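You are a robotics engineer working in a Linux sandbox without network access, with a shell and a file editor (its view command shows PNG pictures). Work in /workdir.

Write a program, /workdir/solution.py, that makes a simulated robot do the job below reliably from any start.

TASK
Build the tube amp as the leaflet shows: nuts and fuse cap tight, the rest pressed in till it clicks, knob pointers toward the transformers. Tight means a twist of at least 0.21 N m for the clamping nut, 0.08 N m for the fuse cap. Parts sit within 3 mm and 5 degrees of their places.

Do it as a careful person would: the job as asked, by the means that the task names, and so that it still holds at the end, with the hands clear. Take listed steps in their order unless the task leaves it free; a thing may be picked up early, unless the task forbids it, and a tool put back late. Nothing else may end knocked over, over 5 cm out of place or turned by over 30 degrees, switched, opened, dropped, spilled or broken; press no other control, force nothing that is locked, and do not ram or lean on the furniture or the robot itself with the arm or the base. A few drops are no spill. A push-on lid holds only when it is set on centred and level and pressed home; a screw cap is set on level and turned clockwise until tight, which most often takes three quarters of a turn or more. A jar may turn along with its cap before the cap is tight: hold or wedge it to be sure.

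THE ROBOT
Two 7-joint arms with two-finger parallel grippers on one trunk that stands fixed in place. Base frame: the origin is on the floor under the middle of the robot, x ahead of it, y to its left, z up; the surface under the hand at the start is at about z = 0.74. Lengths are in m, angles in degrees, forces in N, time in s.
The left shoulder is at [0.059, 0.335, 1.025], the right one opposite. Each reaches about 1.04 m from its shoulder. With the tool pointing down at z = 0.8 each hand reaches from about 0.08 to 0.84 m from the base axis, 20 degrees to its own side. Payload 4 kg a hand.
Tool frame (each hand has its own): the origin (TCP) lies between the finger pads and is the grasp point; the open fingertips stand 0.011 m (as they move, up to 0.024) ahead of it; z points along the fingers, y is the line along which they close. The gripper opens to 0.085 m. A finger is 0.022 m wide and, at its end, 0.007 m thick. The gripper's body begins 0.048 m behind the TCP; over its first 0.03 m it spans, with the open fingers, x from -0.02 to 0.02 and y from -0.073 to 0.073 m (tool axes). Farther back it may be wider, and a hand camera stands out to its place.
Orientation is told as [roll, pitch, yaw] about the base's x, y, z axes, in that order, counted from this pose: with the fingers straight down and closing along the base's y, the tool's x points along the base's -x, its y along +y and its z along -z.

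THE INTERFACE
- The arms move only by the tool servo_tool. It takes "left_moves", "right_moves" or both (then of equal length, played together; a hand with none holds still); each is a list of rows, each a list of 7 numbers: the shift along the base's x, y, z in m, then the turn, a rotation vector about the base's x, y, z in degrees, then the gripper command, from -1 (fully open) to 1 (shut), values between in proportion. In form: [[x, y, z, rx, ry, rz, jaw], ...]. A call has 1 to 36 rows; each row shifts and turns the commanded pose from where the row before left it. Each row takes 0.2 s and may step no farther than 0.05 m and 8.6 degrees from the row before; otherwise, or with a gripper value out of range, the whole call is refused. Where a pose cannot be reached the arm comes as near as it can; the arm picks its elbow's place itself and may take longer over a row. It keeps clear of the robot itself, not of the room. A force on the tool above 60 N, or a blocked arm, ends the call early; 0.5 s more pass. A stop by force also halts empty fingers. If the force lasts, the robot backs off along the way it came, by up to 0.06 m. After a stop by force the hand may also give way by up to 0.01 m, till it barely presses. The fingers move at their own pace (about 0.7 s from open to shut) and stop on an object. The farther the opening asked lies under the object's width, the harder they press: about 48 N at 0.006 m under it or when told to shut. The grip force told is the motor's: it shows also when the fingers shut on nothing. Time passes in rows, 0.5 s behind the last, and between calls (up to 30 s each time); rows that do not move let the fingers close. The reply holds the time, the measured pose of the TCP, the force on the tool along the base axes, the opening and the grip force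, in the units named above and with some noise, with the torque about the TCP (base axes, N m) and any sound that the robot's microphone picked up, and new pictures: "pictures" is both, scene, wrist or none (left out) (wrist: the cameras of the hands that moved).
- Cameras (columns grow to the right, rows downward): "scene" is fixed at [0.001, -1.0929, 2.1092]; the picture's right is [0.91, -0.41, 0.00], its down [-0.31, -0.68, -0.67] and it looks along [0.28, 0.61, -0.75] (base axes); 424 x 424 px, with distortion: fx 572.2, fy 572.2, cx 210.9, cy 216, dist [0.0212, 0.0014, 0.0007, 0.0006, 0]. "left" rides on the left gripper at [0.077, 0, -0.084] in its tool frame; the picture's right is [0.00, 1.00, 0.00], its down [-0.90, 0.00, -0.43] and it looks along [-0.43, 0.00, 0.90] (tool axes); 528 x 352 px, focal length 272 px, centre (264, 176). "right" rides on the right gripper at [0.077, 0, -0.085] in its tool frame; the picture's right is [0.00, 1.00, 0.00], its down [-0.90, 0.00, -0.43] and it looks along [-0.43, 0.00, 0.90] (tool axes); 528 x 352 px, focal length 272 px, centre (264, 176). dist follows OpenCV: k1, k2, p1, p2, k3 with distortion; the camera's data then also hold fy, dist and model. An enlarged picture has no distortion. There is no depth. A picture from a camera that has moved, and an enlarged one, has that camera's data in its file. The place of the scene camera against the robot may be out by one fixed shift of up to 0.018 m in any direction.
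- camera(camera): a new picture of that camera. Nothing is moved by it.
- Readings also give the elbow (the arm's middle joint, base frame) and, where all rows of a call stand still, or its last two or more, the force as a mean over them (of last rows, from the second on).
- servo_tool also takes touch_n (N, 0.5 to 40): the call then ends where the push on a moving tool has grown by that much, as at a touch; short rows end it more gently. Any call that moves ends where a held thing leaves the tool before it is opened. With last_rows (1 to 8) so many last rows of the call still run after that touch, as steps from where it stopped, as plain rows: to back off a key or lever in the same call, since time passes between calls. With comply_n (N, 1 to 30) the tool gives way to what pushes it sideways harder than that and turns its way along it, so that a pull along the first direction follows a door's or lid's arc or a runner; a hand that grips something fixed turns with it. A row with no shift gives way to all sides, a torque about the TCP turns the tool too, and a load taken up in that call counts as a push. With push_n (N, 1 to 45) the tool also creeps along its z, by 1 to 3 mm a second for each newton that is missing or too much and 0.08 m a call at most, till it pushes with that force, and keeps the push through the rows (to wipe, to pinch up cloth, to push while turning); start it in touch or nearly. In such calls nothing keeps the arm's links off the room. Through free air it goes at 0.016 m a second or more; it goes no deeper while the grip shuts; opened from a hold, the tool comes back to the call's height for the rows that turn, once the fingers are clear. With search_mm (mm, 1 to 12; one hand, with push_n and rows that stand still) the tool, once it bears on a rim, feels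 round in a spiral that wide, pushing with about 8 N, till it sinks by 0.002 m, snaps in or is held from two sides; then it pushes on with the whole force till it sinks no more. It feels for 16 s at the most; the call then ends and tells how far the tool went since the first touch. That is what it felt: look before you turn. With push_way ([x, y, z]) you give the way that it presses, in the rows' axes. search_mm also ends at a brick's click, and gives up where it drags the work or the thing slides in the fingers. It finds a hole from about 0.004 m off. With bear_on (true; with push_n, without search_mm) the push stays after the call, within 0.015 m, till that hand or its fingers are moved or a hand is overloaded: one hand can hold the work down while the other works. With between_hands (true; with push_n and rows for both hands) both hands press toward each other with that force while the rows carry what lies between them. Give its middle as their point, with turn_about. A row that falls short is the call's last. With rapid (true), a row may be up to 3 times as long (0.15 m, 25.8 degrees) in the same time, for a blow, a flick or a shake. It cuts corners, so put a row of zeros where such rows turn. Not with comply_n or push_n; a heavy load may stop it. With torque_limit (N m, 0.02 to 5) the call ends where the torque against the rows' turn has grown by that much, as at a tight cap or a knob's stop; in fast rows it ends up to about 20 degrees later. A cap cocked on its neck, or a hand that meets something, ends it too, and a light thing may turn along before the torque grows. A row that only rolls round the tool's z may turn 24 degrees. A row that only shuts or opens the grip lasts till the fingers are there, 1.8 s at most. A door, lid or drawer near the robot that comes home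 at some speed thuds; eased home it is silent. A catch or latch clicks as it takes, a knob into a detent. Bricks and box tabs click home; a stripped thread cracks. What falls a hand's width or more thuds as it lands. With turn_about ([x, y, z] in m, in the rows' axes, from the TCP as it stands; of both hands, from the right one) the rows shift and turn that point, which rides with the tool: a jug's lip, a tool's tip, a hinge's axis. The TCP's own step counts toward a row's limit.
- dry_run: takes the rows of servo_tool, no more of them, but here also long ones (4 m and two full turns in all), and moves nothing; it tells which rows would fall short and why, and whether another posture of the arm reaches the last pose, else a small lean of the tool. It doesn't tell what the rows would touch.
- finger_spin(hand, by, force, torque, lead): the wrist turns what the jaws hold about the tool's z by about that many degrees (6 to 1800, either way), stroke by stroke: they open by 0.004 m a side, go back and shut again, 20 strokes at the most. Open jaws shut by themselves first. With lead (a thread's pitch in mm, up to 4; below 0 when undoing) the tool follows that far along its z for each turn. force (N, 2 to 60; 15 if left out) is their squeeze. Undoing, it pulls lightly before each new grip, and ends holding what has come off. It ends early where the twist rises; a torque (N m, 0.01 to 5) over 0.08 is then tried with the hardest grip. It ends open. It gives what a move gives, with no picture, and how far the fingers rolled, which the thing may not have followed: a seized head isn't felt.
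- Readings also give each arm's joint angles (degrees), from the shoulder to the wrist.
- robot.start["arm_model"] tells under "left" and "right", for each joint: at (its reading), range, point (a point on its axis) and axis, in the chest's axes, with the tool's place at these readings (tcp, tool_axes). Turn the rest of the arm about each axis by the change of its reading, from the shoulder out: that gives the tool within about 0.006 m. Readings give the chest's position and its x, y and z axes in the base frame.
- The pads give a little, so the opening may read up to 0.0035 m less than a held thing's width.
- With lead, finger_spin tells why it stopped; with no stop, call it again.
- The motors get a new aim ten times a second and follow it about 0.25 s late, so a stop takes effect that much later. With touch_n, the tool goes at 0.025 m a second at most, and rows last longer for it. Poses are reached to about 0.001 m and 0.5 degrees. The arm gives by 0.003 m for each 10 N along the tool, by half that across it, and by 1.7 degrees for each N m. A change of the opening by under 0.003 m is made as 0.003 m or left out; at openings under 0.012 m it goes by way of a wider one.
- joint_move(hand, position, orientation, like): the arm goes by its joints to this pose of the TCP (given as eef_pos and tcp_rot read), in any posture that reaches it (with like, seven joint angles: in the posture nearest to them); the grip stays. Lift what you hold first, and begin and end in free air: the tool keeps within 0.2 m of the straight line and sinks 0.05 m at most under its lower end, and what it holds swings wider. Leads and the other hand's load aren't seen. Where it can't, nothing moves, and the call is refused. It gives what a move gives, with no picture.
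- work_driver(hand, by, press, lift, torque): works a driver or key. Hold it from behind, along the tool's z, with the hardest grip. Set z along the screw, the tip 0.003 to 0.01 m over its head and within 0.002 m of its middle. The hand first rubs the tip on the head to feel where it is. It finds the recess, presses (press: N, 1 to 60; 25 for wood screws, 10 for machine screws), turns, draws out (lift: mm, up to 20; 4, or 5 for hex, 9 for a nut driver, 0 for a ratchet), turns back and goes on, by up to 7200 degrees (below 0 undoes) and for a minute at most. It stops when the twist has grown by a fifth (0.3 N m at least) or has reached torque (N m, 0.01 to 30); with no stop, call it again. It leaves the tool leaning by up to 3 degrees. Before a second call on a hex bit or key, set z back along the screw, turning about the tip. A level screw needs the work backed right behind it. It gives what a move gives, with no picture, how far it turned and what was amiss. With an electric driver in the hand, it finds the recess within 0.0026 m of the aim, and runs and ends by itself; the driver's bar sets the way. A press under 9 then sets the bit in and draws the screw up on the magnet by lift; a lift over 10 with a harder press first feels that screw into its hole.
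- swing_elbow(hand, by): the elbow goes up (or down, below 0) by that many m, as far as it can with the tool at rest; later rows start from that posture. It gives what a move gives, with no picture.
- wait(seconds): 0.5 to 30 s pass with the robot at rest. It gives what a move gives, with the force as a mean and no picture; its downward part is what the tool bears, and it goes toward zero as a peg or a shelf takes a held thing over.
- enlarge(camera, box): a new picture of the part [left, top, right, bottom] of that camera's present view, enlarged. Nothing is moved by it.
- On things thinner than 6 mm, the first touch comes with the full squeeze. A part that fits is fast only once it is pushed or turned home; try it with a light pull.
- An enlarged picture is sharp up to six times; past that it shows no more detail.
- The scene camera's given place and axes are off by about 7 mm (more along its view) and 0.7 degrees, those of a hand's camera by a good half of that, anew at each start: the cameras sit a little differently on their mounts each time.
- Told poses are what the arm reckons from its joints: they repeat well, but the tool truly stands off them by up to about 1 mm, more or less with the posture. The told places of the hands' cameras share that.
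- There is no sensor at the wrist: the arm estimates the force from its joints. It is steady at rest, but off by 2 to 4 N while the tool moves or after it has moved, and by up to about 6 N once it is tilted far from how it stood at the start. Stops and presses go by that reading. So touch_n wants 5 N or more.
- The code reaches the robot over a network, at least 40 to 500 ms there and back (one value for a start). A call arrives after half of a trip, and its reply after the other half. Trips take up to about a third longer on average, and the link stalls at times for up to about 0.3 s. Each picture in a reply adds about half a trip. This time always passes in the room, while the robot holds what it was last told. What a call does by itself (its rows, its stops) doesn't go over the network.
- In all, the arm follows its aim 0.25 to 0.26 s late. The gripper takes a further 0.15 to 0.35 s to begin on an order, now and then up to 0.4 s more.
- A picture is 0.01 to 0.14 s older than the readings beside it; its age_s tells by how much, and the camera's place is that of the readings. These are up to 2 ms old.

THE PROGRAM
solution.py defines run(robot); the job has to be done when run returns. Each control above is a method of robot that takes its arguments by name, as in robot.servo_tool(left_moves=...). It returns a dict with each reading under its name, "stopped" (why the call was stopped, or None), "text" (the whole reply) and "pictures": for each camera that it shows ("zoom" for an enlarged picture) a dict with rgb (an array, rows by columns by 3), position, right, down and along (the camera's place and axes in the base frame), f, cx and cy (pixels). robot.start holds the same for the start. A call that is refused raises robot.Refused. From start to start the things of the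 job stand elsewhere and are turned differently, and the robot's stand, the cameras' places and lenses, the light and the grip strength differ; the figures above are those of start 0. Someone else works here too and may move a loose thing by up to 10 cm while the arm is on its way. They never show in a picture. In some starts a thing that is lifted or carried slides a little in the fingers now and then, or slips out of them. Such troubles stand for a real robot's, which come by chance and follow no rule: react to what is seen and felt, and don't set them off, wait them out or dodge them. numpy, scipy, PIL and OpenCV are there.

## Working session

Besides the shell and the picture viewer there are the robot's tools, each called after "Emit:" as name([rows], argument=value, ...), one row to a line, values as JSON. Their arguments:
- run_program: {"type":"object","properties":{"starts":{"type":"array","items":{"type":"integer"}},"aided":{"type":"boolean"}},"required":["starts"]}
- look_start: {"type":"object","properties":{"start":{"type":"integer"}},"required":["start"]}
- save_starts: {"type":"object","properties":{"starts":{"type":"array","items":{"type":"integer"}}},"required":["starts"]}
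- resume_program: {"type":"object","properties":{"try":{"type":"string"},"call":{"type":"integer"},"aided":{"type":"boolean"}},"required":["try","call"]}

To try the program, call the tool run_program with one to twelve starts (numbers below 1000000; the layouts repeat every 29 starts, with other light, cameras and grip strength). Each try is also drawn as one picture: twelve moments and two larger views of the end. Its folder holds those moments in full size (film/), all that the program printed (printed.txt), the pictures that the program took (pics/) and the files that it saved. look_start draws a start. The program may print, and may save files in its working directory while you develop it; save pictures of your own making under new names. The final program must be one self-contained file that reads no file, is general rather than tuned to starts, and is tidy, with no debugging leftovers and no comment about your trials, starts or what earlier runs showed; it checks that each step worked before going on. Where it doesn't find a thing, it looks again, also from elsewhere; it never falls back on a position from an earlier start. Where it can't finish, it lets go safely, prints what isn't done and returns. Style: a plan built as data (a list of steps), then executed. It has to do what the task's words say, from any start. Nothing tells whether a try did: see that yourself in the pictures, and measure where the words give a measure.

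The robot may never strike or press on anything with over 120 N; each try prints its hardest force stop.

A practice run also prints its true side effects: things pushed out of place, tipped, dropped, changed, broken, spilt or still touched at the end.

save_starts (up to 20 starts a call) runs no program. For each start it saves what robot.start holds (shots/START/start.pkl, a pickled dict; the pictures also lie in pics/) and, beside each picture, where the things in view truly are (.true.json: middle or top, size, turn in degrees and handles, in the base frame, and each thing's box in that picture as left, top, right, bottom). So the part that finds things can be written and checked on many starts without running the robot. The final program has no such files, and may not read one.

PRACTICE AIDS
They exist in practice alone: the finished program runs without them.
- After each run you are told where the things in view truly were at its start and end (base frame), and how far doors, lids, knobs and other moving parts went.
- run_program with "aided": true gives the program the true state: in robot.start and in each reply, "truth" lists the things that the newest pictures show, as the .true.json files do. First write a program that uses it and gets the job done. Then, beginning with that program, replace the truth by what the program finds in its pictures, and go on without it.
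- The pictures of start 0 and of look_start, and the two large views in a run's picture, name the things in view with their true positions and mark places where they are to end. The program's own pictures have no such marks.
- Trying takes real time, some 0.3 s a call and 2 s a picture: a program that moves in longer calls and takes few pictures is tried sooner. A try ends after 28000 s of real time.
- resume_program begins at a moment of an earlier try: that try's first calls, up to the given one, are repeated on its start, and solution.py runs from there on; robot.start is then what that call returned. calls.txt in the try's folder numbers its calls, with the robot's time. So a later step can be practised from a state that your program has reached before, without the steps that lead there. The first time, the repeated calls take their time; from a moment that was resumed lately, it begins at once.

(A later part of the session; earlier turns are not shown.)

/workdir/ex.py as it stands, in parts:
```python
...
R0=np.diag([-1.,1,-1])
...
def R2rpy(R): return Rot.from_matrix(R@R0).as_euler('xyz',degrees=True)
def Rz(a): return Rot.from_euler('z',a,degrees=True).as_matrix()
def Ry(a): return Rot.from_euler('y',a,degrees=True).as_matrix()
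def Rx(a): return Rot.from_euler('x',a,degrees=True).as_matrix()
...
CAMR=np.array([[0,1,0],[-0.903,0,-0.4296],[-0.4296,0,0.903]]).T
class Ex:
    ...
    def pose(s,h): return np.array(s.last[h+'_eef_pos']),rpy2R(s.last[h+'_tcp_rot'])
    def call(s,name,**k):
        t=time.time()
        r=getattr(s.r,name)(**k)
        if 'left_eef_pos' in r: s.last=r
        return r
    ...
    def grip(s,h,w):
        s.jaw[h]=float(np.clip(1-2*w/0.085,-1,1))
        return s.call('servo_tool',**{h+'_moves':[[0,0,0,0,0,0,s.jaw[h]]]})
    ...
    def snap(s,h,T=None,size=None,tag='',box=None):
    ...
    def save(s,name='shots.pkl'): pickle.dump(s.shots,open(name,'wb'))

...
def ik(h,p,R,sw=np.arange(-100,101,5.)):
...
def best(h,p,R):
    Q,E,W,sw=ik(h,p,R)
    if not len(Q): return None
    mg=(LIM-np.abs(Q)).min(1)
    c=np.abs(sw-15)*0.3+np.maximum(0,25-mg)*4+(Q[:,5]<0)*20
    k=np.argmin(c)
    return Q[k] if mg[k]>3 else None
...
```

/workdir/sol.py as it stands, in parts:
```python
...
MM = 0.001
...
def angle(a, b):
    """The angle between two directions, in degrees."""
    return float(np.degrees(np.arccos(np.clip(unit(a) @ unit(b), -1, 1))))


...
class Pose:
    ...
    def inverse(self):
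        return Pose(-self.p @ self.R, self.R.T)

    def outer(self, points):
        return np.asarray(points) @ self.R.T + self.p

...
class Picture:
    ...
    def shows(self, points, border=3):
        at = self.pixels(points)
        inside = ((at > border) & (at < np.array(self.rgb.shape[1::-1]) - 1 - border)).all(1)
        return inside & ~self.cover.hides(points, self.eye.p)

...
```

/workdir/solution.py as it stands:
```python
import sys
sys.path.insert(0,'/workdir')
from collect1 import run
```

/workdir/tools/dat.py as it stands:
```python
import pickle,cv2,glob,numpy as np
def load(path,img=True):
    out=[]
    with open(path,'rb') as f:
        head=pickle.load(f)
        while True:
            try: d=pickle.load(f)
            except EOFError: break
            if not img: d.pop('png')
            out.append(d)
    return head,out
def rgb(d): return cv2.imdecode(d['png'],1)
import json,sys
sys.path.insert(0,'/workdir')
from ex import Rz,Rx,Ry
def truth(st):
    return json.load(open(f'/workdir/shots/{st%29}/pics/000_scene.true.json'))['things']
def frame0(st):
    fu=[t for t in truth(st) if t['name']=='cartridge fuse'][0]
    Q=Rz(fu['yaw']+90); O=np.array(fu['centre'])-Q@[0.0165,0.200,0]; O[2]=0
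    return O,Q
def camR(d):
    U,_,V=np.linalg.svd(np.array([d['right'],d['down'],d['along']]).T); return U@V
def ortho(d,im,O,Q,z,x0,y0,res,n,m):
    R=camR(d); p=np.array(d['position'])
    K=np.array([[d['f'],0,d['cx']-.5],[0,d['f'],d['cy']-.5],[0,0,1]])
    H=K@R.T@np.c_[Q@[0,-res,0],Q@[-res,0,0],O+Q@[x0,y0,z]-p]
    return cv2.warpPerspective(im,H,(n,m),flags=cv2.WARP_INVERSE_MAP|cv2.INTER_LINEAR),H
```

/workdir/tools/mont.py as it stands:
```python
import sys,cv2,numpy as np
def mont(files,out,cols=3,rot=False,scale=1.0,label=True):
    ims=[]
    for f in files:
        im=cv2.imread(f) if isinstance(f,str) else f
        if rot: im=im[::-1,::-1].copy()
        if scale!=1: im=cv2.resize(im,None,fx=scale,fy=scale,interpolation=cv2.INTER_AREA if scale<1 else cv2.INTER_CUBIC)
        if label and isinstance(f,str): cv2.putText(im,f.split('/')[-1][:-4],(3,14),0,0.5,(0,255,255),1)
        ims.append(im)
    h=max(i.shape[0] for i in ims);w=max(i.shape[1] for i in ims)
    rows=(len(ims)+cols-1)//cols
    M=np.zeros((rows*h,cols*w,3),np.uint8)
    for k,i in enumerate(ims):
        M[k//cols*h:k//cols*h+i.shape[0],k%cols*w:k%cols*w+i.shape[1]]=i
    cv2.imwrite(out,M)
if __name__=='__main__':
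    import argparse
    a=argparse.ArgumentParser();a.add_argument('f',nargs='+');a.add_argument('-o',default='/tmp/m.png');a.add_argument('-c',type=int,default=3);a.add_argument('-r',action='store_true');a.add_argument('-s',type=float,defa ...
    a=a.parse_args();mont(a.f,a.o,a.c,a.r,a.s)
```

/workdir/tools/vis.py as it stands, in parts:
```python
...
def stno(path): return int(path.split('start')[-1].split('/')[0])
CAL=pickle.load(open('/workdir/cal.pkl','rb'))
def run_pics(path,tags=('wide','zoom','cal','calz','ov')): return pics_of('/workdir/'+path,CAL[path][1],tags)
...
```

View /workdir/start0/pics/000_scene.png

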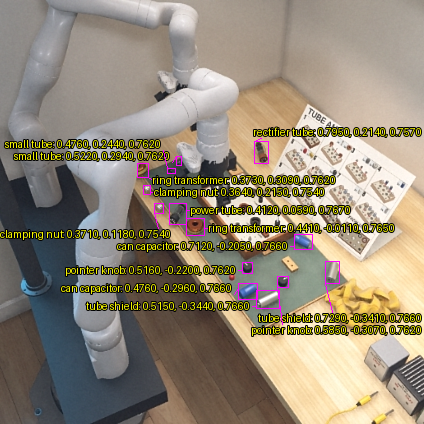

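View /workdir/start0/pics/000_left.png

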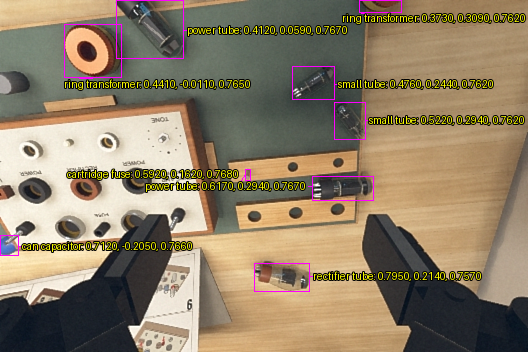

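```bash
cd /workdir; cat > /tmp/ls.py <<'E'
import sys;sys.path.insert(0,'/workdir/tools')
from vis import *
L=pickle.load(open('/workdir/labels.pkl','rb'))
by={}
for path in CAL:
    C=CAL[path][0]
    for o in L[path]:
        q=C.inverse()@o['pose']
        by.setdefault(o['k'],[]).append((stno(path),q.p/MM,angle(q.z,Z)))
for k,v in by.items():
    a=np.array([x[2] for x in v]);P=np.array([x[1] for x in v])
    print(k,len(v),'tilt hist(0,5,30,60,80,100,120,170,180):',np.histogram(a,[0,5,30,60,80,100,120,170,181])[0],'x',P[:,0].min().round(),P[:,0].max().round(),'y',P[:,1].min().round(),P[:,1].max().round(),'z',P[:,2].min().round(),P[:,2].max().round())
print([ (stno(p),CAL[p][0].p[:2].round(2).tolist()) for p in CAL])
E
python3 /tmp/ls.py; ls pics | head -50; cat tools/mosaic.py | head -40
```

```text
transformer 60 tilt hist(0,5,30,60,80,100,120,170,180): [50 10  0  0  0  0  0  0] x -206.0 -43.0 y -0.0 374.0 z -40.0 -34.0
fuse 30 tilt hist(0,5,30,60,80,100,120,170,180): [30  0  0  0  0  0  0  0] x 14.0 16.0 y 199.0 202.0 z -33.0 -32.0
nut 60 tilt hist(0,5,30,60,80,100,120,170,180): [41  0 10  1  8  0  0  0] x -211.0 -31.0 y -9.0 378.0 z -52.0 -40.0
capacitor 60 tilt hist(0,5,30,60,80,100,120,170,180): [ 2  0  0  0 55  3  0  0] x -188.0 200.0 y -391.0 -50.0 z -46.0 -24.0
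power 60 tilt hist(0,5,30,60,80,100,120,170,180): [17  0  0  1 40  2  0  0] x -181.0 248.0 y 8.0 420.0 z -46.0 -4.0
small 60 tilt hist(0,5,30,60,80,100,120,170,180): [13  0  0  1 45  0  1  0] x -230.0 177.0 y 237.0 473.0 z -52.0 -15.0
shield 60 tilt hist(0,5,30,60,80,100,120,170,180): [ 0  0  0  0 59  1  0  0] x -176.0 177.0 y -446.0 -15.0 z -47.0 -34.0
knob 60 tilt hist(0,5,30,60,80,100,120,170,180): [48  0  4  0  8  0  0  0] x -215.0 142.0 y -383.0 -17.0 z -48.0 -37.0
rectifier 30 tilt hist(0,5,30,60,80,100,120,170,180): [15  0  0  0 15  0  0  0] x -133.0 250.0 y 231.0 402.0 z -44.0 3.0
cap 30 tilt hist(0,5,30,60,80,100,120,170,180): [28  0  0  0  2  0  0  0] x -211.0 129.0 y -394.0 -14.0 z -49.0 -35.0
jewel 30 tilt hist(0,5,30,60,80,100,120,170,180): [28  0  0  0  1  0  0  1] x -231.0 170.0 y -336.0 -61.0 z -53.0 -39.0
link 30 tilt hist(0,5,30,60,80,100,120,170,180): [ 0  0  0  1 26  1  0  2] x -201.0 154.0 y -382.0 -23.0 z -49.0 -41.0
[(0, [0.6, -0.04]), (1, [0.55, 0.13]), (2, [0.52, -0.05]), (3, [0.55, 0.0]), (4, [0.45, 0.05]), (5, [0.53, 0.02]), (6, [0.64, -0.03]), (7, [0.53, -0.03]), (8, [0.49, 0.03]), (9, [0.47, 0.0]), (10, [0.52, -0.04]), (11, [0.54, -0.08]), (12, [0.55, 0.12]), (13, [0.55, -0.12]), (14, [0.44, -0.08]), (15, [0.53, -0.02]), (16, [0.53, -0.04]), (17, [0.49, 0.08]), (18, [0.57, 0.04]), (19, [0.54, -0.0]), (20, [0.45, 0.0]), (21, [0.46, -0.06]), (22, [0.49, -0.05]), (23, [0.5, -0.04]), (24, [0.5, -0.03]), (25, [0.47, 0.05]), (26, [0.44, 0.09]), (27, [0.56, -0.07]), (28, [0.51, 0.09]), (30, [0.55, 0.13])]
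from vis import *
import warnings;warnings.filterwarnings('ignore')
RES=.001;X0,Y0,NX,NY=.30,.52,560,1040
def mosaic(path,z=.762,k=7):
    C=CAL[path][0];P=run_pics(path,('wide','ov','cal'))
    a,b=np.meshgrid(Y0-np.arange(NY)*RES,X0-np.arange(NX)*RES)
    W=C.outer(np.stack([b,a,0*a+z-C.p[2]],-1)); Ws=W[::8,::8].reshape(-1,3)
    ims=[];sc=[]
    for p in P:
        uv=p.pixels(W).astype(np.float32); im=cv2.remap(p.rgb,uv,None,cv2.INTER_LINEAR)
        ok=cv2.erode(p.shows(Ws).reshape(NX//8,NY//8).astype(np.uint8),np.ones((3,3)))
        s=(unit(p.eye.p-Ws)[:,2].reshape(ok.shape)*ok).astype(np.float32)
        ims.append(im);sc.append(cv2.resize(s,(NY,NX),interpolation=cv2.INTER_NEAREST))
    sc=np.array(sc);ims=np.array(ims);o=sc.argmax(0)
    return np.take_along_axis(ims,o[None,...,None],0)[0]
if __name__=='__main__':
    M={path:mosaic(path) for path in CAL}; pickle.dump(M,open('/tmp/mos.pkl','wb'))
```

```bash
cd /workdir; cat > test1.py <<'E'
import sys,os,time
sys.path.insert(0,'/workdir')
from ex import *
def jm(e,h,p,R,sw=None,sg=1):
    Q,E,W,S=ik(h,p,R)
    q=best(h,p,R) if sw is None else Q[(S==sw)&(Q[:,5]*sg>0)][0]
    q0=np.array(e.last[h+'_joint angles']);t=e.last['t'];t0=time.time()
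    try: r=e.call('joint_move',hand=h,position=[*map(float,p)],orientation=[*map(float,R2rpy(R))],like=[*map(float,q)])
    except e.r.Refused as x: print('refused',q.round(),x); return
    q1=np.array(r[h+'_joint angles']);p1,R1=e.pose(h)
    print(f"dt {r['t']-t:.1f} real {time.time()-t0:.1f} dq",(q1-q0).round().astype(int),'miss',(q1-q).round().astype(int),'err',((p1-p)*1e3).round(1),Rot.from_matrix(R1@R.T).as_rotvec(degrees=True).round(1),r['stopped'])
    return r
def run(robot):
    e=Ex(robot)
    st=int(os.getcwd().split('start')[-1])
    if st==3:
        R=Rz(-90)@Ry(65)@R0   # camera below
        print(R[:,2],R@CAMR[:,2])
        R=Rz(90)@Ry(-65)@R0@np.diag([-1,-1,1]);print(R[:,2],R@CAMR[:,2])
        r=jm(e,'right',np.array([.45,-.16,1.10]),R); print(r['text'])
        for yaw in(0,90,180,270):
            jm(e,'left',np.array([.45,.13,1.0]),Rz(yaw)@R0)
            for w in ((.085,.05,.028,.0) if yaw==90 else (.028,)):
                e.grip('left',w);e.call('wait',seconds=.5)
                for T,size in (([.45,.13,1.13],.36),([.45,.13,1.045],.16)):
                    d=e.snap('right',T,size,tag=f'{yaw}_{w}');d['other']=e.pose('left');d['ow']=e.last['left_width']
        e.save()
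    else:
        h='left';P=np.array([.5,.12,1.0])
        jm(e,h,P,R0,0);jm(e,h,P,R0,30);jm(e,h,P,R0,-20);jm(e,h,P+[.01,0,0],R0,-20);jm(e,h,P+[.1,0,0],Rz(90)@R0,0)
        r=e.call('wait',seconds=.5);print(np.array(r[h+'_eef_pos'])-P-[.1,0,0])
        jm(e,h,P,Rz(270)@R0,10)
        jm(e,h,P,Rz(10)@R0,10)
        jm(e,h,P+[.05,0,-.05],Ry(-50)@Rz(180)@R0,10,1)
        jm(e,h,P+[.05,0,-.05],Ry(-50)@Rz(180)@R0,10,-1)
        jm(e,h,P+[.05,0,-.05],Ry(-50)@R0,10,-1)
        jm(e,h,P+[.05,0,-.05],Ry(-50)@R0,10,1)
        jm(e,h,P+[-.15,0,0],Ry(30)@R0,10,1)
        jm(e,h,P+[0,0,0],Rx(-45)@Rz(90)@R0,10,1)
        jm(e,h,P+[0,.2,0],Rx(45)@Rz(90)@R0,-10,1)
        # do rows start from the commanded or the measured pose?
        p0=e.pose(h)[0]
        for k in range(5): e.call('servo_tool',left_moves=[[0.03,0,0,0,0,0,-1]]);e.call('servo_tool',left_moves=[[-0.03,0,0,0,0,0,-1]]);print(((e.pose(h)[0]-p0)*1e3).round(1))
        e.call('wait',seconds=1);print(((e.pose(h)[0]-p0)*1e3).round(1))
E
echo "from test1 import run" | sed '1i import sys;sys.path.insert(0,"/workdir")' > solution.py; cat solution.py; cat net/t1.log
```

```text
import sys;sys.path.insert(0,"/workdir")
from test1 import run
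20 6s h 2.388 fp 0.005 off 2.324 ang 39.956 sg 0.450 | val h 2.530 fp 0.006 off 1.980 ang 34.743 sg 0.400
200 67s h 2.502 fp 0.181 off 2.600 ang 34.195 sg 0.282 | val h 1.982 fp 0.276 off 2.780 ang 31.058 sg 0.226
```

Emit:
run_program(starts=[3,1])

```text
start 3: the program ran to its end; ended at 45 s after 33 calls; force stops 0; side effects: none; picture: runs/011_start3/film.png
truly, at the start (base frame, m): ring transformer middle [0.363, 0.359, 0.762], turned -120.0 degrees; ring transformer middle [0.333, 0.065, 0.761], turned -105.0 degrees; cartridge fuse middle [0.541, 0.205, 0.768], turned -84.0 degrees; clamping nut middle [0.436, 0.296, 0.76], turned 90.0 degrees; can capacitor middle [0.666, -0.31, 0.776], turned -84.0 degrees; power tube middle [0.566, 0.324, 0.767], turned 10.0 degrees; small tube middle [0.487, 0.337, 0.762], turned -38.0 degrees; tube shield middle [0.417, -0.299, 0.766], turned 15.0 degrees; pointer knob middle [0.412, -0.185, 0.762], turned -159.0 degrees; clamping nut middle [0.473, 0.247, 0.76], turned 125.0 degrees; can capacitor middle [0.565, -0.332, 0.766], turned 49.0 degrees; power tube middle [0.717, 0.052, 0.754], turned -172.0 degrees; small tube middle [0.535, 0.267, 0.784], turned -84.0 degrees; tube shield middle [0.68, -0.263, 0.766], turned -8.0 degrees; pointer knob middle [0.348, -0.075, 0.755], turned 100.0 degrees; rectifier tube middle [0.61, 0.274, 0.802], turned -84.0 degrees
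truly, at the end (base frame, m): ring transformer middle [0.363, 0.359, 0.762], turned -120.0 degrees; ring transformer middle [0.333, 0.065, 0.761], turned -105.0 degrees; cartridge fuse middle [0.541, 0.205, 0.768], turned -84.0 degrees; clamping nut middle [0.436, 0.296, 0.76], turned 90.0 degrees; can capacitor middle [0.666, -0.31, 0.776], turned -84.0 degrees; power tube middle [0.566, 0.324, 0.767], turned 10.0 degrees; small tube middle [0.487, 0.337, 0.762], turned -38.0 degrees; tube shield middle [0.417, -0.299, 0.766], turned 15.0 degrees; pointer knob middle [0.412, -0.185, 0.762], turned -159.0 degrees; clamping nut middle [0.473, 0.247, 0.76], turned 125.0 degrees; can capacitor middle [0.565, -0.332, 0.766], turned 49.0 degrees; power tube middle [0.717, 0.052, 0.754], turned -172.0 degrees; small tube middle [0.535, 0.267, 0.784], turned -84.0 degrees; tube shield middle [0.68, -0.263, 0.766], turned -8.0 degrees; pointer knob middle [0.348, -0.075, 0.755], turned 100.0 degrees; rectifier tube middle [0.61, 0.274, 0.802], turned -84.0 degrees
[-2.01240755e-16  9.06307787e-01 -4.22618262e-01] [-1.41406692e-16  6.36839126e-01 -7.70974116e-01]
[ 2.01240755e-16  9.06307787e-01 -4.22618262e-01] [ 1.41406692e-16  6.36839126e-01 -7.70974116e-01]
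dt 4.9 real 5.2 dq [ -9  -6  34  18 -81  -7 -21] miss [ 0  1 -1 -1  1 -1  0] err [0.4 0.3 0.2] [ 0.  -0.1  0.1] None
t: 4.9
left_eef_pos: [0.4959, 0.2227, 1.0149]
left_tcp_rot: [0.0, -0.1, 0.0]
left_force: [-0.7, 0.7, 0.3]
left_torque: [-0.07, -0.06, -0.02]
left_width: 0.0853
left_gripper_force: 0.2
left_joint angles: [-13.0, 25.8, -40.6, 85.7, 17.1, 74.7, 150.7]
left_elbow: [0.2329, 0.377, 1.4049]
right_eef_pos: [0.4504, -0.1597, 1.1002]
right_tcp_rot: [0.2, 65.0, -89.7]
right_force: [0.9, -0.5, -0.7]
right_torque: [-0.2, 0.3, 0.04]
right_width: 0.0853
right_gripper_force: 0.1
right_joint angles: [-41.2, 25.5, -35.2, 104.2, -52.0, 75.3, 121.4]
right_elbow: [0.1901, -0.4521, 1.4059]
chest position: [-0.0001, -0.0, 1.0247]
chest axes: [[1.0, 0.0, 0.0], [0.0, 1.0, 0.0], [0.0, 0.0, 1.0]]
dt 1.6 real 2.2 dq [ 16  -2   6   4  -3  -4 -11] miss [ 0  1 -1 -1  1  0 -1] err [-0.1 -0.5  0. ] [ 0.1 -0.1  0. ] None
dt 5.9 real 5.5 dq [  1   0   2   0  -1   0 -89] miss [ 1  1  1 -1  0  0  1] err [-0.2  0.3  0.1] [ 0.   0.1 -0.2] None
dt 6.0 real 8.7 dq [  1   0   1   0  -1   0 -90] miss [ 1  1  2 -1  0  0  1] err [-0.1  0.2  0. ] [-0.1  0.1 -0.1] None
dt 5.9 real 6.4 dq [  2  -1   3   0  -1   0 -89] miss [ 3  0  5 -1 -1 -1  2] err [0.2 0.1 0.1] [-0.  -0.2  0. ] None

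start 1: the program ran to its end; ended at 112 s after 26 calls; force stops 0; side effects: none; picture: runs/011_start1/film.png
truly, at the start (base frame, m): ring transformer middle [0.446, 0.436, 0.765], turned -83.0 degrees; ring transformer middle [0.4, 0.116, 0.765], turned 148.0 degrees; cartridge fuse middle [0.538, 0.333, 0.768], turned -83.0 degrees; clamping nut middle [0.344, 0.45, 0.76], turned 115.0 degrees; can capacitor middle [0.564, -0.139, 0.766], turned 65.0 degrees; power tube middle [0.598, 0.465, 0.795], turned -83.0 degrees; small tube middle [0.403, 0.506, 0.75], turned 73.0 degrees; tube shield middle [0.675, 0.036, 0.766], turned -155.0 degrees; pointer knob middle [0.36, -0.095, 0.754], turned 96.0 degrees; clamping nut middle [0.328, 0.187, 0.754], turned 99.0 degrees; can capacitor middle [0.39, -0.149, 0.766], turned -39.0 degrees; power tube middle [0.707, 0.341, 0.755], turned 167.0 degrees; small tube middle [0.49, 0.524, 0.75], turned -62.0 degrees; tube shield middle [0.679, -0.076, 0.766], turned -105.0 degrees; pointer knob middle [0.628, -0.11, 0.762], turned 160.0 degrees; rectifier tube middle [0.673, 0.429, 0.757], turned -13.0 degrees
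truly, at the end (base frame, m): ring transformer middle [0.446, 0.436, 0.765], turned -83.0 degrees; ring transformer middle [0.4, 0.116, 0.765], turned 148.0 degrees; cartridge fuse middle [0.538, 0.333, 0.768], turned -83.0 degrees; clamping nut middle [0.344, 0.45, 0.76], turned 115.0 degrees; can capacitor middle [0.564, -0.139, 0.766], turned 65.0 degrees; power tube middle [0.598, 0.465, 0.795], turned -83.0 degrees; small tube middle [0.403, 0.506, 0.75], turned 73.0 degrees; tube shield middle [0.675, 0.036, 0.766], turned -155.0 degrees; pointer knob middle [0.36, -0.095, 0.754], turned 96.0 degrees; clamping nut middle [0.328, 0.187, 0.754], turned 99.0 degrees; can capacitor middle [0.39, -0.149, 0.766], turned -39.0 degrees; power tube middle [0.707, 0.341, 0.755], turned 167.0 degrees; small tube middle [0.49, 0.524, 0.75], turned -62.0 degrees; tube shield middle [0.679, -0.076, 0.766], turned -105.0 degrees; pointer knob middle [0.628, -0.11, 0.762], turned 160.0 degrees; rectifier tube middle [0.673, 0.429, 0.757], turned -13.0 degrees
dt 4.8 real 5.0 dq [-91  63 -77 -12 -35 -24  13] miss [-1  0 -1  0  1  0  0] err [ 0.   0.  -0.5] [0.  0.  0.1] None
dt 2.9 real 3.0 dq [-28   8 -49  -1  26   5 -21] miss [ 1  1  1 -1  1  0  0] err [-0.3  0.4  0. ] [ 0.   0.1 -0.1] None
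dt 4.4 real 5.5 dq [ 48  -7  82   2 -42  -3  35] miss [-3 -2 -5  0  3  0 -2] err [ 0.2 -0.3  0.4] [ 0.   0.3 -0.2] None
dt 0.8 real 1.0 dq [-1  1  0 -2  0  1  0] miss [-2 -1 -4  0  3  0 -2] err [ 0.4 -0.1 -0.1] [ 0.1  0.3 -0.2] None
dt 5.8 real 7.3 dq [-23  10 -32 -21  16   7 -99] miss [ 0  0 -1  0  1  0  0] err [-0.1  0.1 -0.5] [ 0.1  0.1 -0.1] None
[-0.0002  0.0001 -0.0003]
dt 10.4 real 12.8 dq [  -8  -12  -18   22    8  -10 -192] miss [0 0 0 0 0 0 0] err [0.6 0.4 0.4] [-0.2 -0.1 -0.1] None
dt 13.8 real 12.5 dq [ -1   0  -2   0   1   0 259] miss [-1  1 -2  0  1  0 -1] err [0.4 0.3 0.1] [-0.1 -0.1  0.3] None
dt 14.3 real 16.1 dq [   9   -4   -3   44   96  -33 -270] miss [ 0  1  0  0  1  0 -1] err [-0.4  0.4  0.2] [-0.1 -0.2  0. ] None
dt 9.9 real 11.8 dq [   2    0    2    0 -180  -80  179] miss [ 2  0  2  0  1  1 -1] err [0.7 0.3 0. ] [-0.1 -0.2  0.2] None
dt 9.7 real 12.8 dq [  -2    0   -3    0    0   -1 -180] miss [ 0  1  0  0  1  0 -1] err [-0.1  0.1  0.5] [-0.1 -0.2 -0.3] None
dt 10.5 real 12.3 dq [  1   0   1   0 178  80 181] miss [ 1  1  1 -1  0  0  1] err [0.  0.  0.3] [0.1 0.1 0.1] None
dt 6.4 real 7.3 dq [  -8    6    5  -40 -111   53  102] miss [0 0 1 0 0 0 0] err [0.3 0.6 0. ] [ 0.2 -0.2  0.2] None
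dt 2.7 real 3.5 dq [-30  -2  -3  15 -36 -33 -38] miss [0 1 0 0 0 0 0] err [0.4 0.6 0.2] [-0.1 -0.   0.2] None
dt 5.4 real 6.4 dq [ 52   5  35 -11  75  21 -55] miss [-2 -1 -2  0  1  1 -1] err [0.4 0.2 0.1] [-0.2  0.1 -0. ] None
[-1.  -0.3 -0.3]
[-0.8 -0.1 -0.3]
[-0.2 -0.2  0. ]
[-0.4 -0.7  0.2]
[-0.3 -0.5  0.2]
[-0.1 -0.3 -0.1]
```

```bash
cd /workdir; sed -i 's/R=Rz(90)@Ry(-65)@R0@np.diag(\[-1,-1,1\]);/R=Rz(90)@Ry(-64.5)@R0;/; s/r=jm(e,.right.,np.array(\[.45,-.16,1.10\]),R); print(r\[.text.\])/r=jm(e,"right",np.array([.45,-.12,1.13]),R)/' test1.py; sed -n 16,22p test1.py
```

```text
    if st==3:
        R=Rz(-90)@Ry(65)@R0   # camera below
        print(R[:,2],R@CAMR[:,2])
        R=Rz(90)@Ry(-64.5)@R0;print(R[:,2],R@CAMR[:,2])
        r=jm(e,"right",np.array([.45,-.12,1.13]),R)
        for yaw in(0,90,180,270):
            jm(e,'left',np.array([.45,.13,1.0]),Rz(yaw)@R0)
```

Emit:
run_program(starts=[3])

```text
start 3: the program ran to its end; ended at 52 s after 33 calls; force stops 0; side effects: none; picture: runs/012_start3/film.png
truly, at the start (base frame, m): ring transformer middle [0.363, 0.359, 0.762], turned -120.0 degrees; ring transformer middle [0.333, 0.065, 0.761], turned -105.0 degrees; cartridge fuse middle [0.541, 0.205, 0.768], turned -84.0 degrees; clamping nut middle [0.436, 0.296, 0.76], turned 90.0 degrees; can capacitor middle [0.666, -0.31, 0.776], turned -84.0 degrees; power tube middle [0.566, 0.324, 0.767], turned 10.0 degrees; small tube middle [0.487, 0.337, 0.762], turned -38.0 degrees; tube shield middle [0.417, -0.299, 0.766], turned 15.0 degrees; pointer knob middle [0.412, -0.185, 0.762], turned -159.0 degrees; clamping nut middle [0.473, 0.247, 0.76], turned 125.0 degrees; can capacitor middle [0.565, -0.332, 0.766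], turned 49.0 degrees; power tube middle [0.717, 0.052, 0.754], turned -172.0 degrees; small tube middle [0.535, 0.267, 0.784], turned -84.0 degrees; tube shield middle [0.68, -0.263, 0.766], turned -8.0 degrees; pointer knob middle [0.348, -0.075, 0.755], turned 100.0 degrees; rectifier tube middle [0.61, 0.274, 0.802], turned -84.0 degrees
truly, at the end (base frame, m): ring transformer middle [0.363, 0.359, 0.762], turned -120.0 degrees; ring transformer middle [0.333, 0.065, 0.761], turned -105.0 degrees; cartridge fuse middle [0.541, 0.205, 0.768], turned -84.0 degrees; clamping nut middle [0.436, 0.296, 0.76], turned 90.0 degrees; can capacitor middle [0.666, -0.31, 0.776], turned -84.0 degrees; power tube middle [0.566, 0.324, 0.767], turned 10.0 degrees; small tube middle [0.487, 0.337, 0.762], turned -38.0 degrees; tube shield middle [0.417, -0.299, 0.766], turned 15.0 degrees; pointer knob middle [0.412, -0.185, 0.762], turned -159.0 degrees; clamping nut middle [0.473, 0.247, 0.76], turned 125.0 degrees; can capacitor middle [0.565, -0.332, 0.766], turned 49.0 degrees; power tube middle [0.717, 0.052, 0.754], turned -172.0 degrees; small tube middle [0.535, 0.267, 0.784], turned -84.0 degrees; tube shield middle [0.68, -0.263, 0.766], turned -8.0 degrees; pointer knob middle [0.348, -0.075, 0.755], turned 100.0 degrees; rectifier tube middle [0.61, 0.274, 0.802], turned -84.0 degrees
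[-2.01240755e-16  9.06307787e-01 -4.22618262e-01] [-1.41406692e-16  6.36839126e-01 -7.70974116e-01]
[ 2.00414193e-16  9.02585284e-01 -4.30511097e-01] [ 2.22040626e-16  9.99982079e-01 -1.00088226e-03]
dt 11.2 real 8.8 dq [  -4  -10   33   16  -84   -8 -206] miss [ 2  1  2 -1  0  1  1] err [-0.3  0.2 -0.5] [ 0.2 -0.   0. ] None
dt 1.6 real 1.4 dq [ 16  -2   6   4  -3  -4 -11] miss [ 0  1  0 -1  1  0  0] err [-0.2  0.2 -0.3] [ 0.1 -0.1  0. ] None
dt 5.9 real 7.0 dq [  2   0   3   0  -1   0 -89] miss [ 2  1  2 -1  0  0  1] err [-0.1  0.   0. ] [ 0.1  0.1 -0.2] None
dt 6.0 real 6.8 dq [  1   0   1   0   0   0 -90] miss [ 2  0  3 -1 -1  0  1] err [-0.1 -0.3  0.1] [ 0.1  0.1 -0.3] None
dt 6.0 real 4.2 dq [  1   0   1   0   0   0 -89] miss [ 3  0  4 -1 -1 -1  2] err [-0.1 -0.2  0.2] [-0.  -0.2 -0.2] None
```

```bash
cd /workdir; cat > /tmp/por.py <<'E'
import pickle,numpy as np,cv2
S=pickle.load(open('/workdir/runs/012_start3/shots.pkl','rb'))
def rect(d,res,half,zlo,zhi):
    p,R=d['other']; h=R[:,0] if abs(R[:,0]@[1,0,0])>.5 else R[:,1]; name='x' if abs(R[:,0]@[1,0,0])>.5 else 'y'
    a,b=np.meshgrid(np.arange(-half,half,res),np.arange(zlo,zhi,res))
    W=p+a[...,None]*h*1e-3+b[...,None]*R[:,2]*1e-3-d['position'];z=W@d['along']
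    u=(W@d['right'])/z*d['f']+d['cx']-.5;v=(W@d['down'])/z*d['f']+d['cy']-.5
    im=cv2.remap(d['rgb'][...,::-1],u.astype(np.float32),v.astype(np.float32),cv2.INTER_CUBIC);im=(255*(im/255.)**.6).astype(np.uint8);o=im.copy()
    st=20 if res>.4 else 10
    for k in range(-400,200,st):
        cv2.line(o,(int((k+half)/res),0),(int((k+half)/res),2000),(0,255,255),1);cv2.line(o,(0,int((k-zlo)/res)),(2000,int((k-zlo)/res)),(0,255,255),1)
    o=cv2.addWeighted(im,.75,o,.25,0)
    for k in range(-400,200,2*st): cv2.putText(o,str(k),(int((k+half)/res)-8,10),0,.35,(0,0,255),1);cv2.putText(o,str(k),(0,int((k-zlo)/res)+4),0,.35,(0,0,255),1)
    cv2.putText(o,name+' '+d['tag'],(30,30),0,.5,(255,0,0),1);return o
big=[rect(S[i],.7,130,-340,40) for i in(0,2,10,12)]
cv2.imwrite('/workdir/pics/por1.png',np.hstack(big))
sm=[rect(S[i],.35,85,-115,35) for i in(3,5,7,9,1,11)]
cv2.imwrite('/workdir/pics/por2.png',np.vstack([np.hstack(sm[:3]),np.hstack(sm[3:])]))
print(S[0]['position'],S[0]['other'][0],[round(s['ow'],4) for s in S])
E
python3 /tmp/por.py
```

```text
[ 0.4503 -0.2288  1.0962] [0.4501 0.1305 1.    ] [0.0283, 0.0283, 0.0853, 0.0853, 0.0499, 0.0499, 0.0281, 0.0281, 0.0, 0.0, 0.0281, 0.0281, 0.0281, 0.0281]
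```

View /workdir/pics/por1.png

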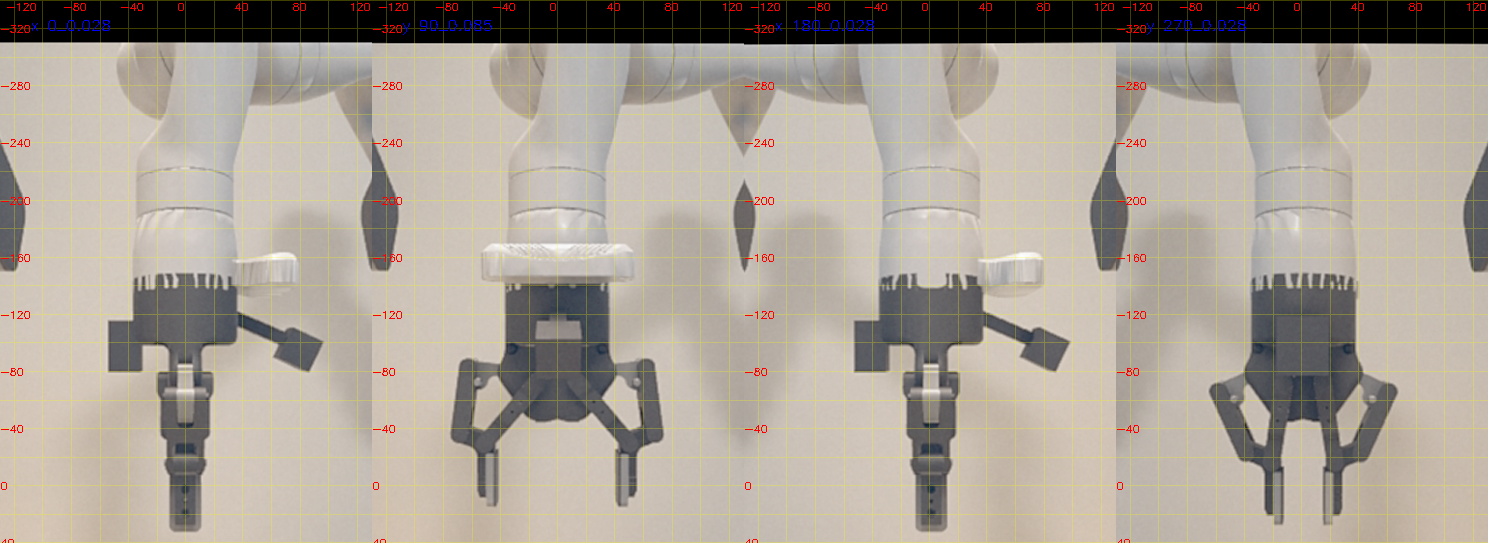

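View /workdir/pics/por2.png

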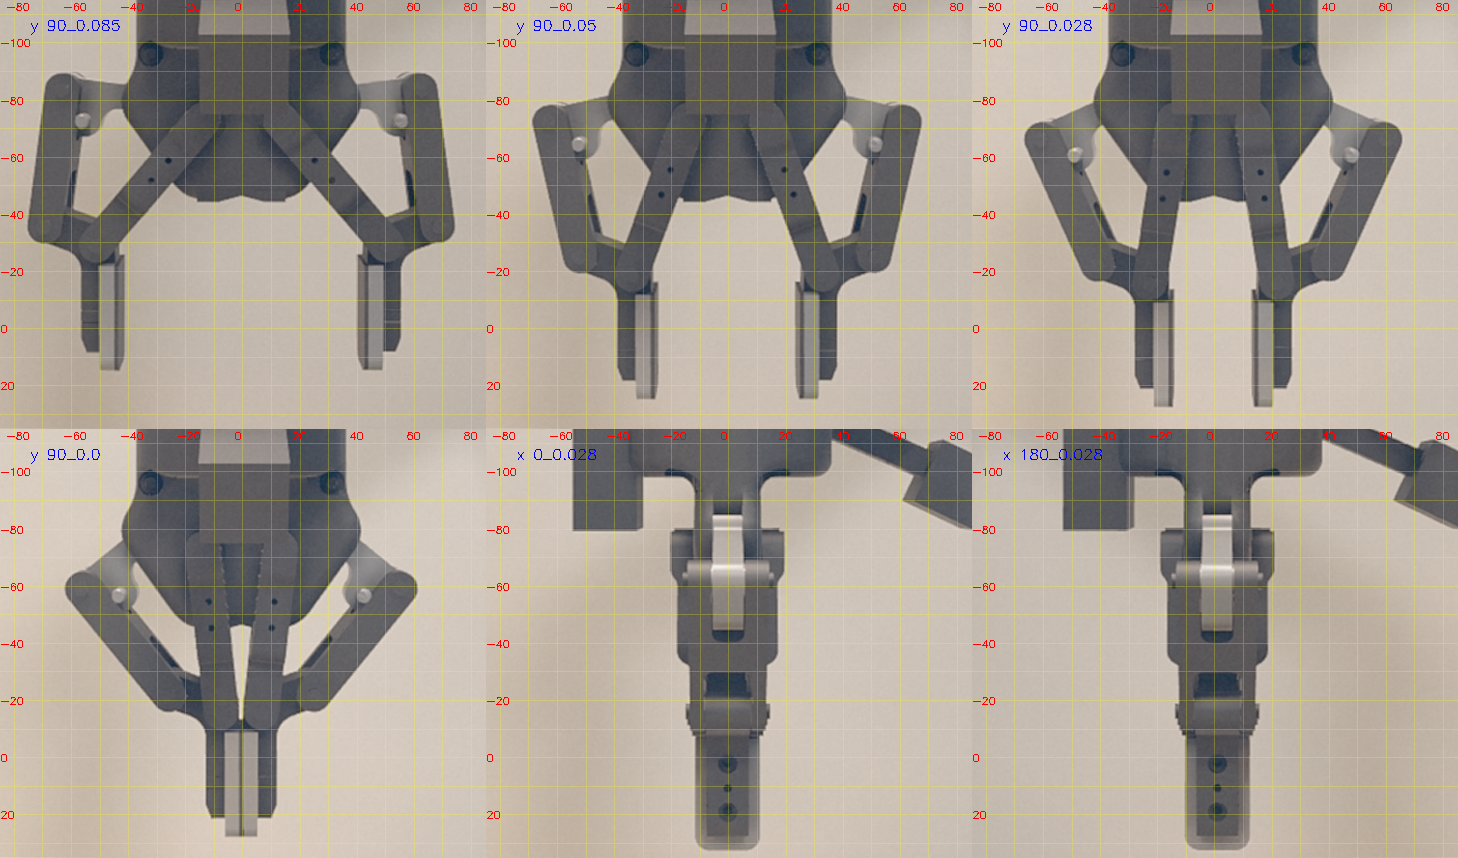

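```bash
cd /workdir; cat net/t1.log; df -h . | tail -1; cat tools/chassis2.py | sed -n 1,60p; cat tools/he.py; cat tools/label2.py | head -40
```

```text
20 6s h 2.388 fp 0.005 off 2.324 ang 39.956 sg 0.450 | val h 2.530 fp 0.006 off 1.980 ang 34.743 sg 0.400
200 67s h 2.502 fp 0.181 off 2.600 ang 34.195 sg 0.282 | val h 1.982 fp 0.276 off 2.780 ang 31.058 sg 0.226
1000 325s h 0.956 fp 0.187 off 2.132 ang 24.969 sg 0.150 | val h 0.557 fp 0.110 off 1.980 ang 20.127 sg 0.105
/dev/vda        252G  4.7G   77G   6% /
from geo import *
def sock(ro,h,ri,rc,rd,ch=1.5,fl=-.3): return [(0,0),(ro,0),(ro,h),(ri,h),(ri,fl),(rd,fl),(0,fl)]
G=dict(
 power=[sock(16.3,10.1,11,0,7.1),[(-4,66),(-4,-66)]],
 rect=[sock(16.3,10.1,11,0,7.1),[(-2,0)]],
 cap=[sock(17.2,9.9,15.4,0,10.3),[(56,45),(56,-45)]],
 small=[sock(10.9,7,6.7,0,4.7),[(-56,47),(-56,-47)]],
 holder=[[(0,0),(6.8,0),(6.8,16.8),(3.4,16.8),(3.4,1),(0,1)],[(60,0)]],
 stud=[[(0,0),(8.2,0),(8.2,11.7),(3,16.5),(3,36.6),(0,36.6)],[(50,105),(50,-105)]],
 shaft=[[(0,0),(3,0),(3,11.7),(0,11.7)],[(-54,112),(-54,-112)]],
 post=[[(0,0),(4.1,0),(4.1,7.3),(0,7.3)],[(-60,0)]],
)
B=dict(plate=[(-82,-137,-5),(82,137,0)],body=[(-89.5,-144.3,-44),(89.5,144.3,-2)],link=[(-13.4,-132.8,0),(1.4,-99.3,11.5)])
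def calib(C,pose,P,fingers=None,mounts=None,stages=(3,1.5,1.2),zs=.01):
    sides=('left','right'); mounts=dict(mounts) if mounts else {s:Pose() for s in sides}
    groups={}; 
    for p in P: groups.setdefault((p.side,tuple(p.tool.p)),[]).append(p)
    groups=list(groups.values())
    return groups
if __name__=='__main__':
  C=build(G,B); out={}
  for path in sorted(glob.glob('runs/0[01][790]_start*/data.pkl'),key=stno):
    st=stno(path)
    P=pics_of(path,tags=('cal','calz')); O,Q=dat.frame0(st); res=[]
    for a,b in zip(P[::2],P[1::2]):
        f=fit_solid(C,Pose(O+Z*.799+Q@[.003,0,0],Q),[a],[5,5,5,.5,.5,1],reach=.010)
        f=fit_solid(C,f.pose,[a,b],[3,3,3,1,1,1],reach=.002,wobble=1e-5)
        res.append((a.side,a.told,f.pose,f.support,a.i,a.tool,a.joints))
    out[path]=res; print(st,len(res),np.round([r[3] for r in res],2))
  pickle.dump(out,open('/tmp/calposes.pkl','wb'))
from vis import *
from scipy.optimize import least_squares
np.set_printoptions(precision=2,suppress=True,linewidth=170)
D=pickle.load(open('/tmp/calposes.pkl','rb')); A=[];out={};RES=[]
for path,res in D.items():
    res=[r for r in res if r[3]>.4]; C0=res[0][2]; C0=Pose(C0.p,axes(Z,C0.R[:,0]))
    def F(x,raw=False):
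        C=C0.nudged(x[:6]); m={'left':Pose().nudged(x[6:12]),'right':Pose().nudged(x[12:])}; o=[]
        for s,told,pose,*_ in res:
            E=told@m[s]@told.inverse()@pose
            o.append(np.r_[(E.p-C.p)/MM,turn_vector(E.R@C.R.T)])
        o=np.array(o)
        if raw: return o,C,m
        return np.r_[(o/[.3,.3,.3,.12,.12,.06]).ravel(),x[3:5]/.002,x[6:9]/.003,x[12:15]/.003,x[9:12]/.006,x[15:]/.006]
    x=least_squares(F,np.zeros(18),x_scale=1e-3).x; o,C,m=F(x,True); out[path]=(C,m)
    A.append(np.r_[C.p[2]*1e3,np.degrees(x[3:5]),x[6:9]*1e3,np.degrees(x[9:12]),x[12:15]*1e3,np.degrees(x[15:])]);RES.append(o)
    if len(A)%4==0: print(stno(path),A[-1],o.std(0))
A=np.array(A);print(A.mean(0));print(A.std(0));print(np.vstack(RES).std(0))
print(np.mean([o for o in RES if len(o)==14][6:],0)); print(np.std([o for o in RES if len(o)==14][6:],0)[:7])
pickle.dump(out,open('/tmp/he.pkl','wb'))
from vis import *
L={**pickle.load(open('/tmp/lab0.pkl','rb')),**pickle.load(open('/tmp/lab1.pkl','rb'))};OUT={}
for path in list(CAL)[int(sys.argv[1])::2]:
    st=stno(path);P=run_pics(path);C=CAL[path][0];items=L[path]
    for o in items:
        around=Group([(CHASSIS,C)]+[(r,C) for r in RACKS]+[(KEY[q['k']].body,q['pose']) for q in items if q is not o])
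        K=KEY[o['k']];V=pick(P,o['pose'].p,Group([(CHASSIS,C)]),10);p=o['pose'];H=[p]
        if o['k']=='link': H=[p.nudged([0,0,-.0007,0,0,0])]
        elif o['k']=='knob': H=[p@Pose(R=turn(Z,a)) for a in range(0,360,15)]
        if o['k'] in('shield','capacitor','small','nut') and abs(p.z[2])<.5: H.append(p@Pose(R=turn(X,180)))
        F=sorted([fit_solid(K.look,h,V,[1,1,1,3,3,6 if K.symmetry else .01],reach=.002,around=around) for h in H],key=lambda f:-f.support) if o['k']!='knob' else None
        if F is None:
            f=fit_solid(K.body,p,V,[1,1,1,3,3,.01],reach=.002,around=around)
            def white(a):
                q=(f.pose@Pose(R=turn(Z,a))).outer(np.c_[np.linspace(3,10,8),np.zeros(8),np.full(8,10)]*MM)
                return np.mean([np.log(v.colours(q[:,None],0).mean()+5) for v in V if (v.eye.p-q[0])@f.pose.z>.03 and v.shows(q).all()] or [0])
            a=max(range(0,360,5),key=white); F=[fit_solid(K.look,f.pose@Pose(R=turn(Z,a)),V,[.5,.5,.5,1,1,4],reach=.0012,around=around)]
        o['flip']=angle(F[0].pose.z,p.z)>90;o['pose']=F[0].pose;o['sup']=F[0].support;o['alt']=F[-1].support if len(F)>1 else 0
        t=o['t']; dev=np.linalg.norm(o['pose'].p-t['centre'])*1e3 if t else 0; dt=abs(angle(o['pose'].z,Z)-t.get('tilt',0)) if t else 0
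        if dev>1.8 or dt>3.5 or o['sup']<.36 or o['flip']: print(st,o['k'],f"dev {dev:.1f} dtilt {dt:.0f} sup {o['sup']:.2f} flip {o['flip']}",t and t.get('tilt'),flush=True)
    OUT[path]=items
pickle.dump(OUT,open(f'/tmp/labb{sys.argv[1]}.pkl','wb'))
```

```bash
cd /workdir; cat > /tmp/lf.py <<'E'
import sys;sys.path.insert(0,'/workdir/tools')
from vis import *
ims=[]
for path in list(CAL)[3:27:4]:
    C=CAL[path][0];P=run_pics(path,('wide','ov','cal'))
    pts=C.outer(np.array([[x,y,z] for x,z in((.18,-.055),(.25,.07)) for y in(-.2,0,.2)]))
    P.sort(key=lambda p:-p.shows(pts).sum());ims.append(P[0].rgb[...,::-1])
cv2.imwrite('/workdir/pics/lf.png',np.vstack([np.hstack(ims[:3]),np.hstack(ims[3:])]))
E
OMP_NUM_THREADS=1 python3 /tmp/lf.py
```

```text
(no output)
```

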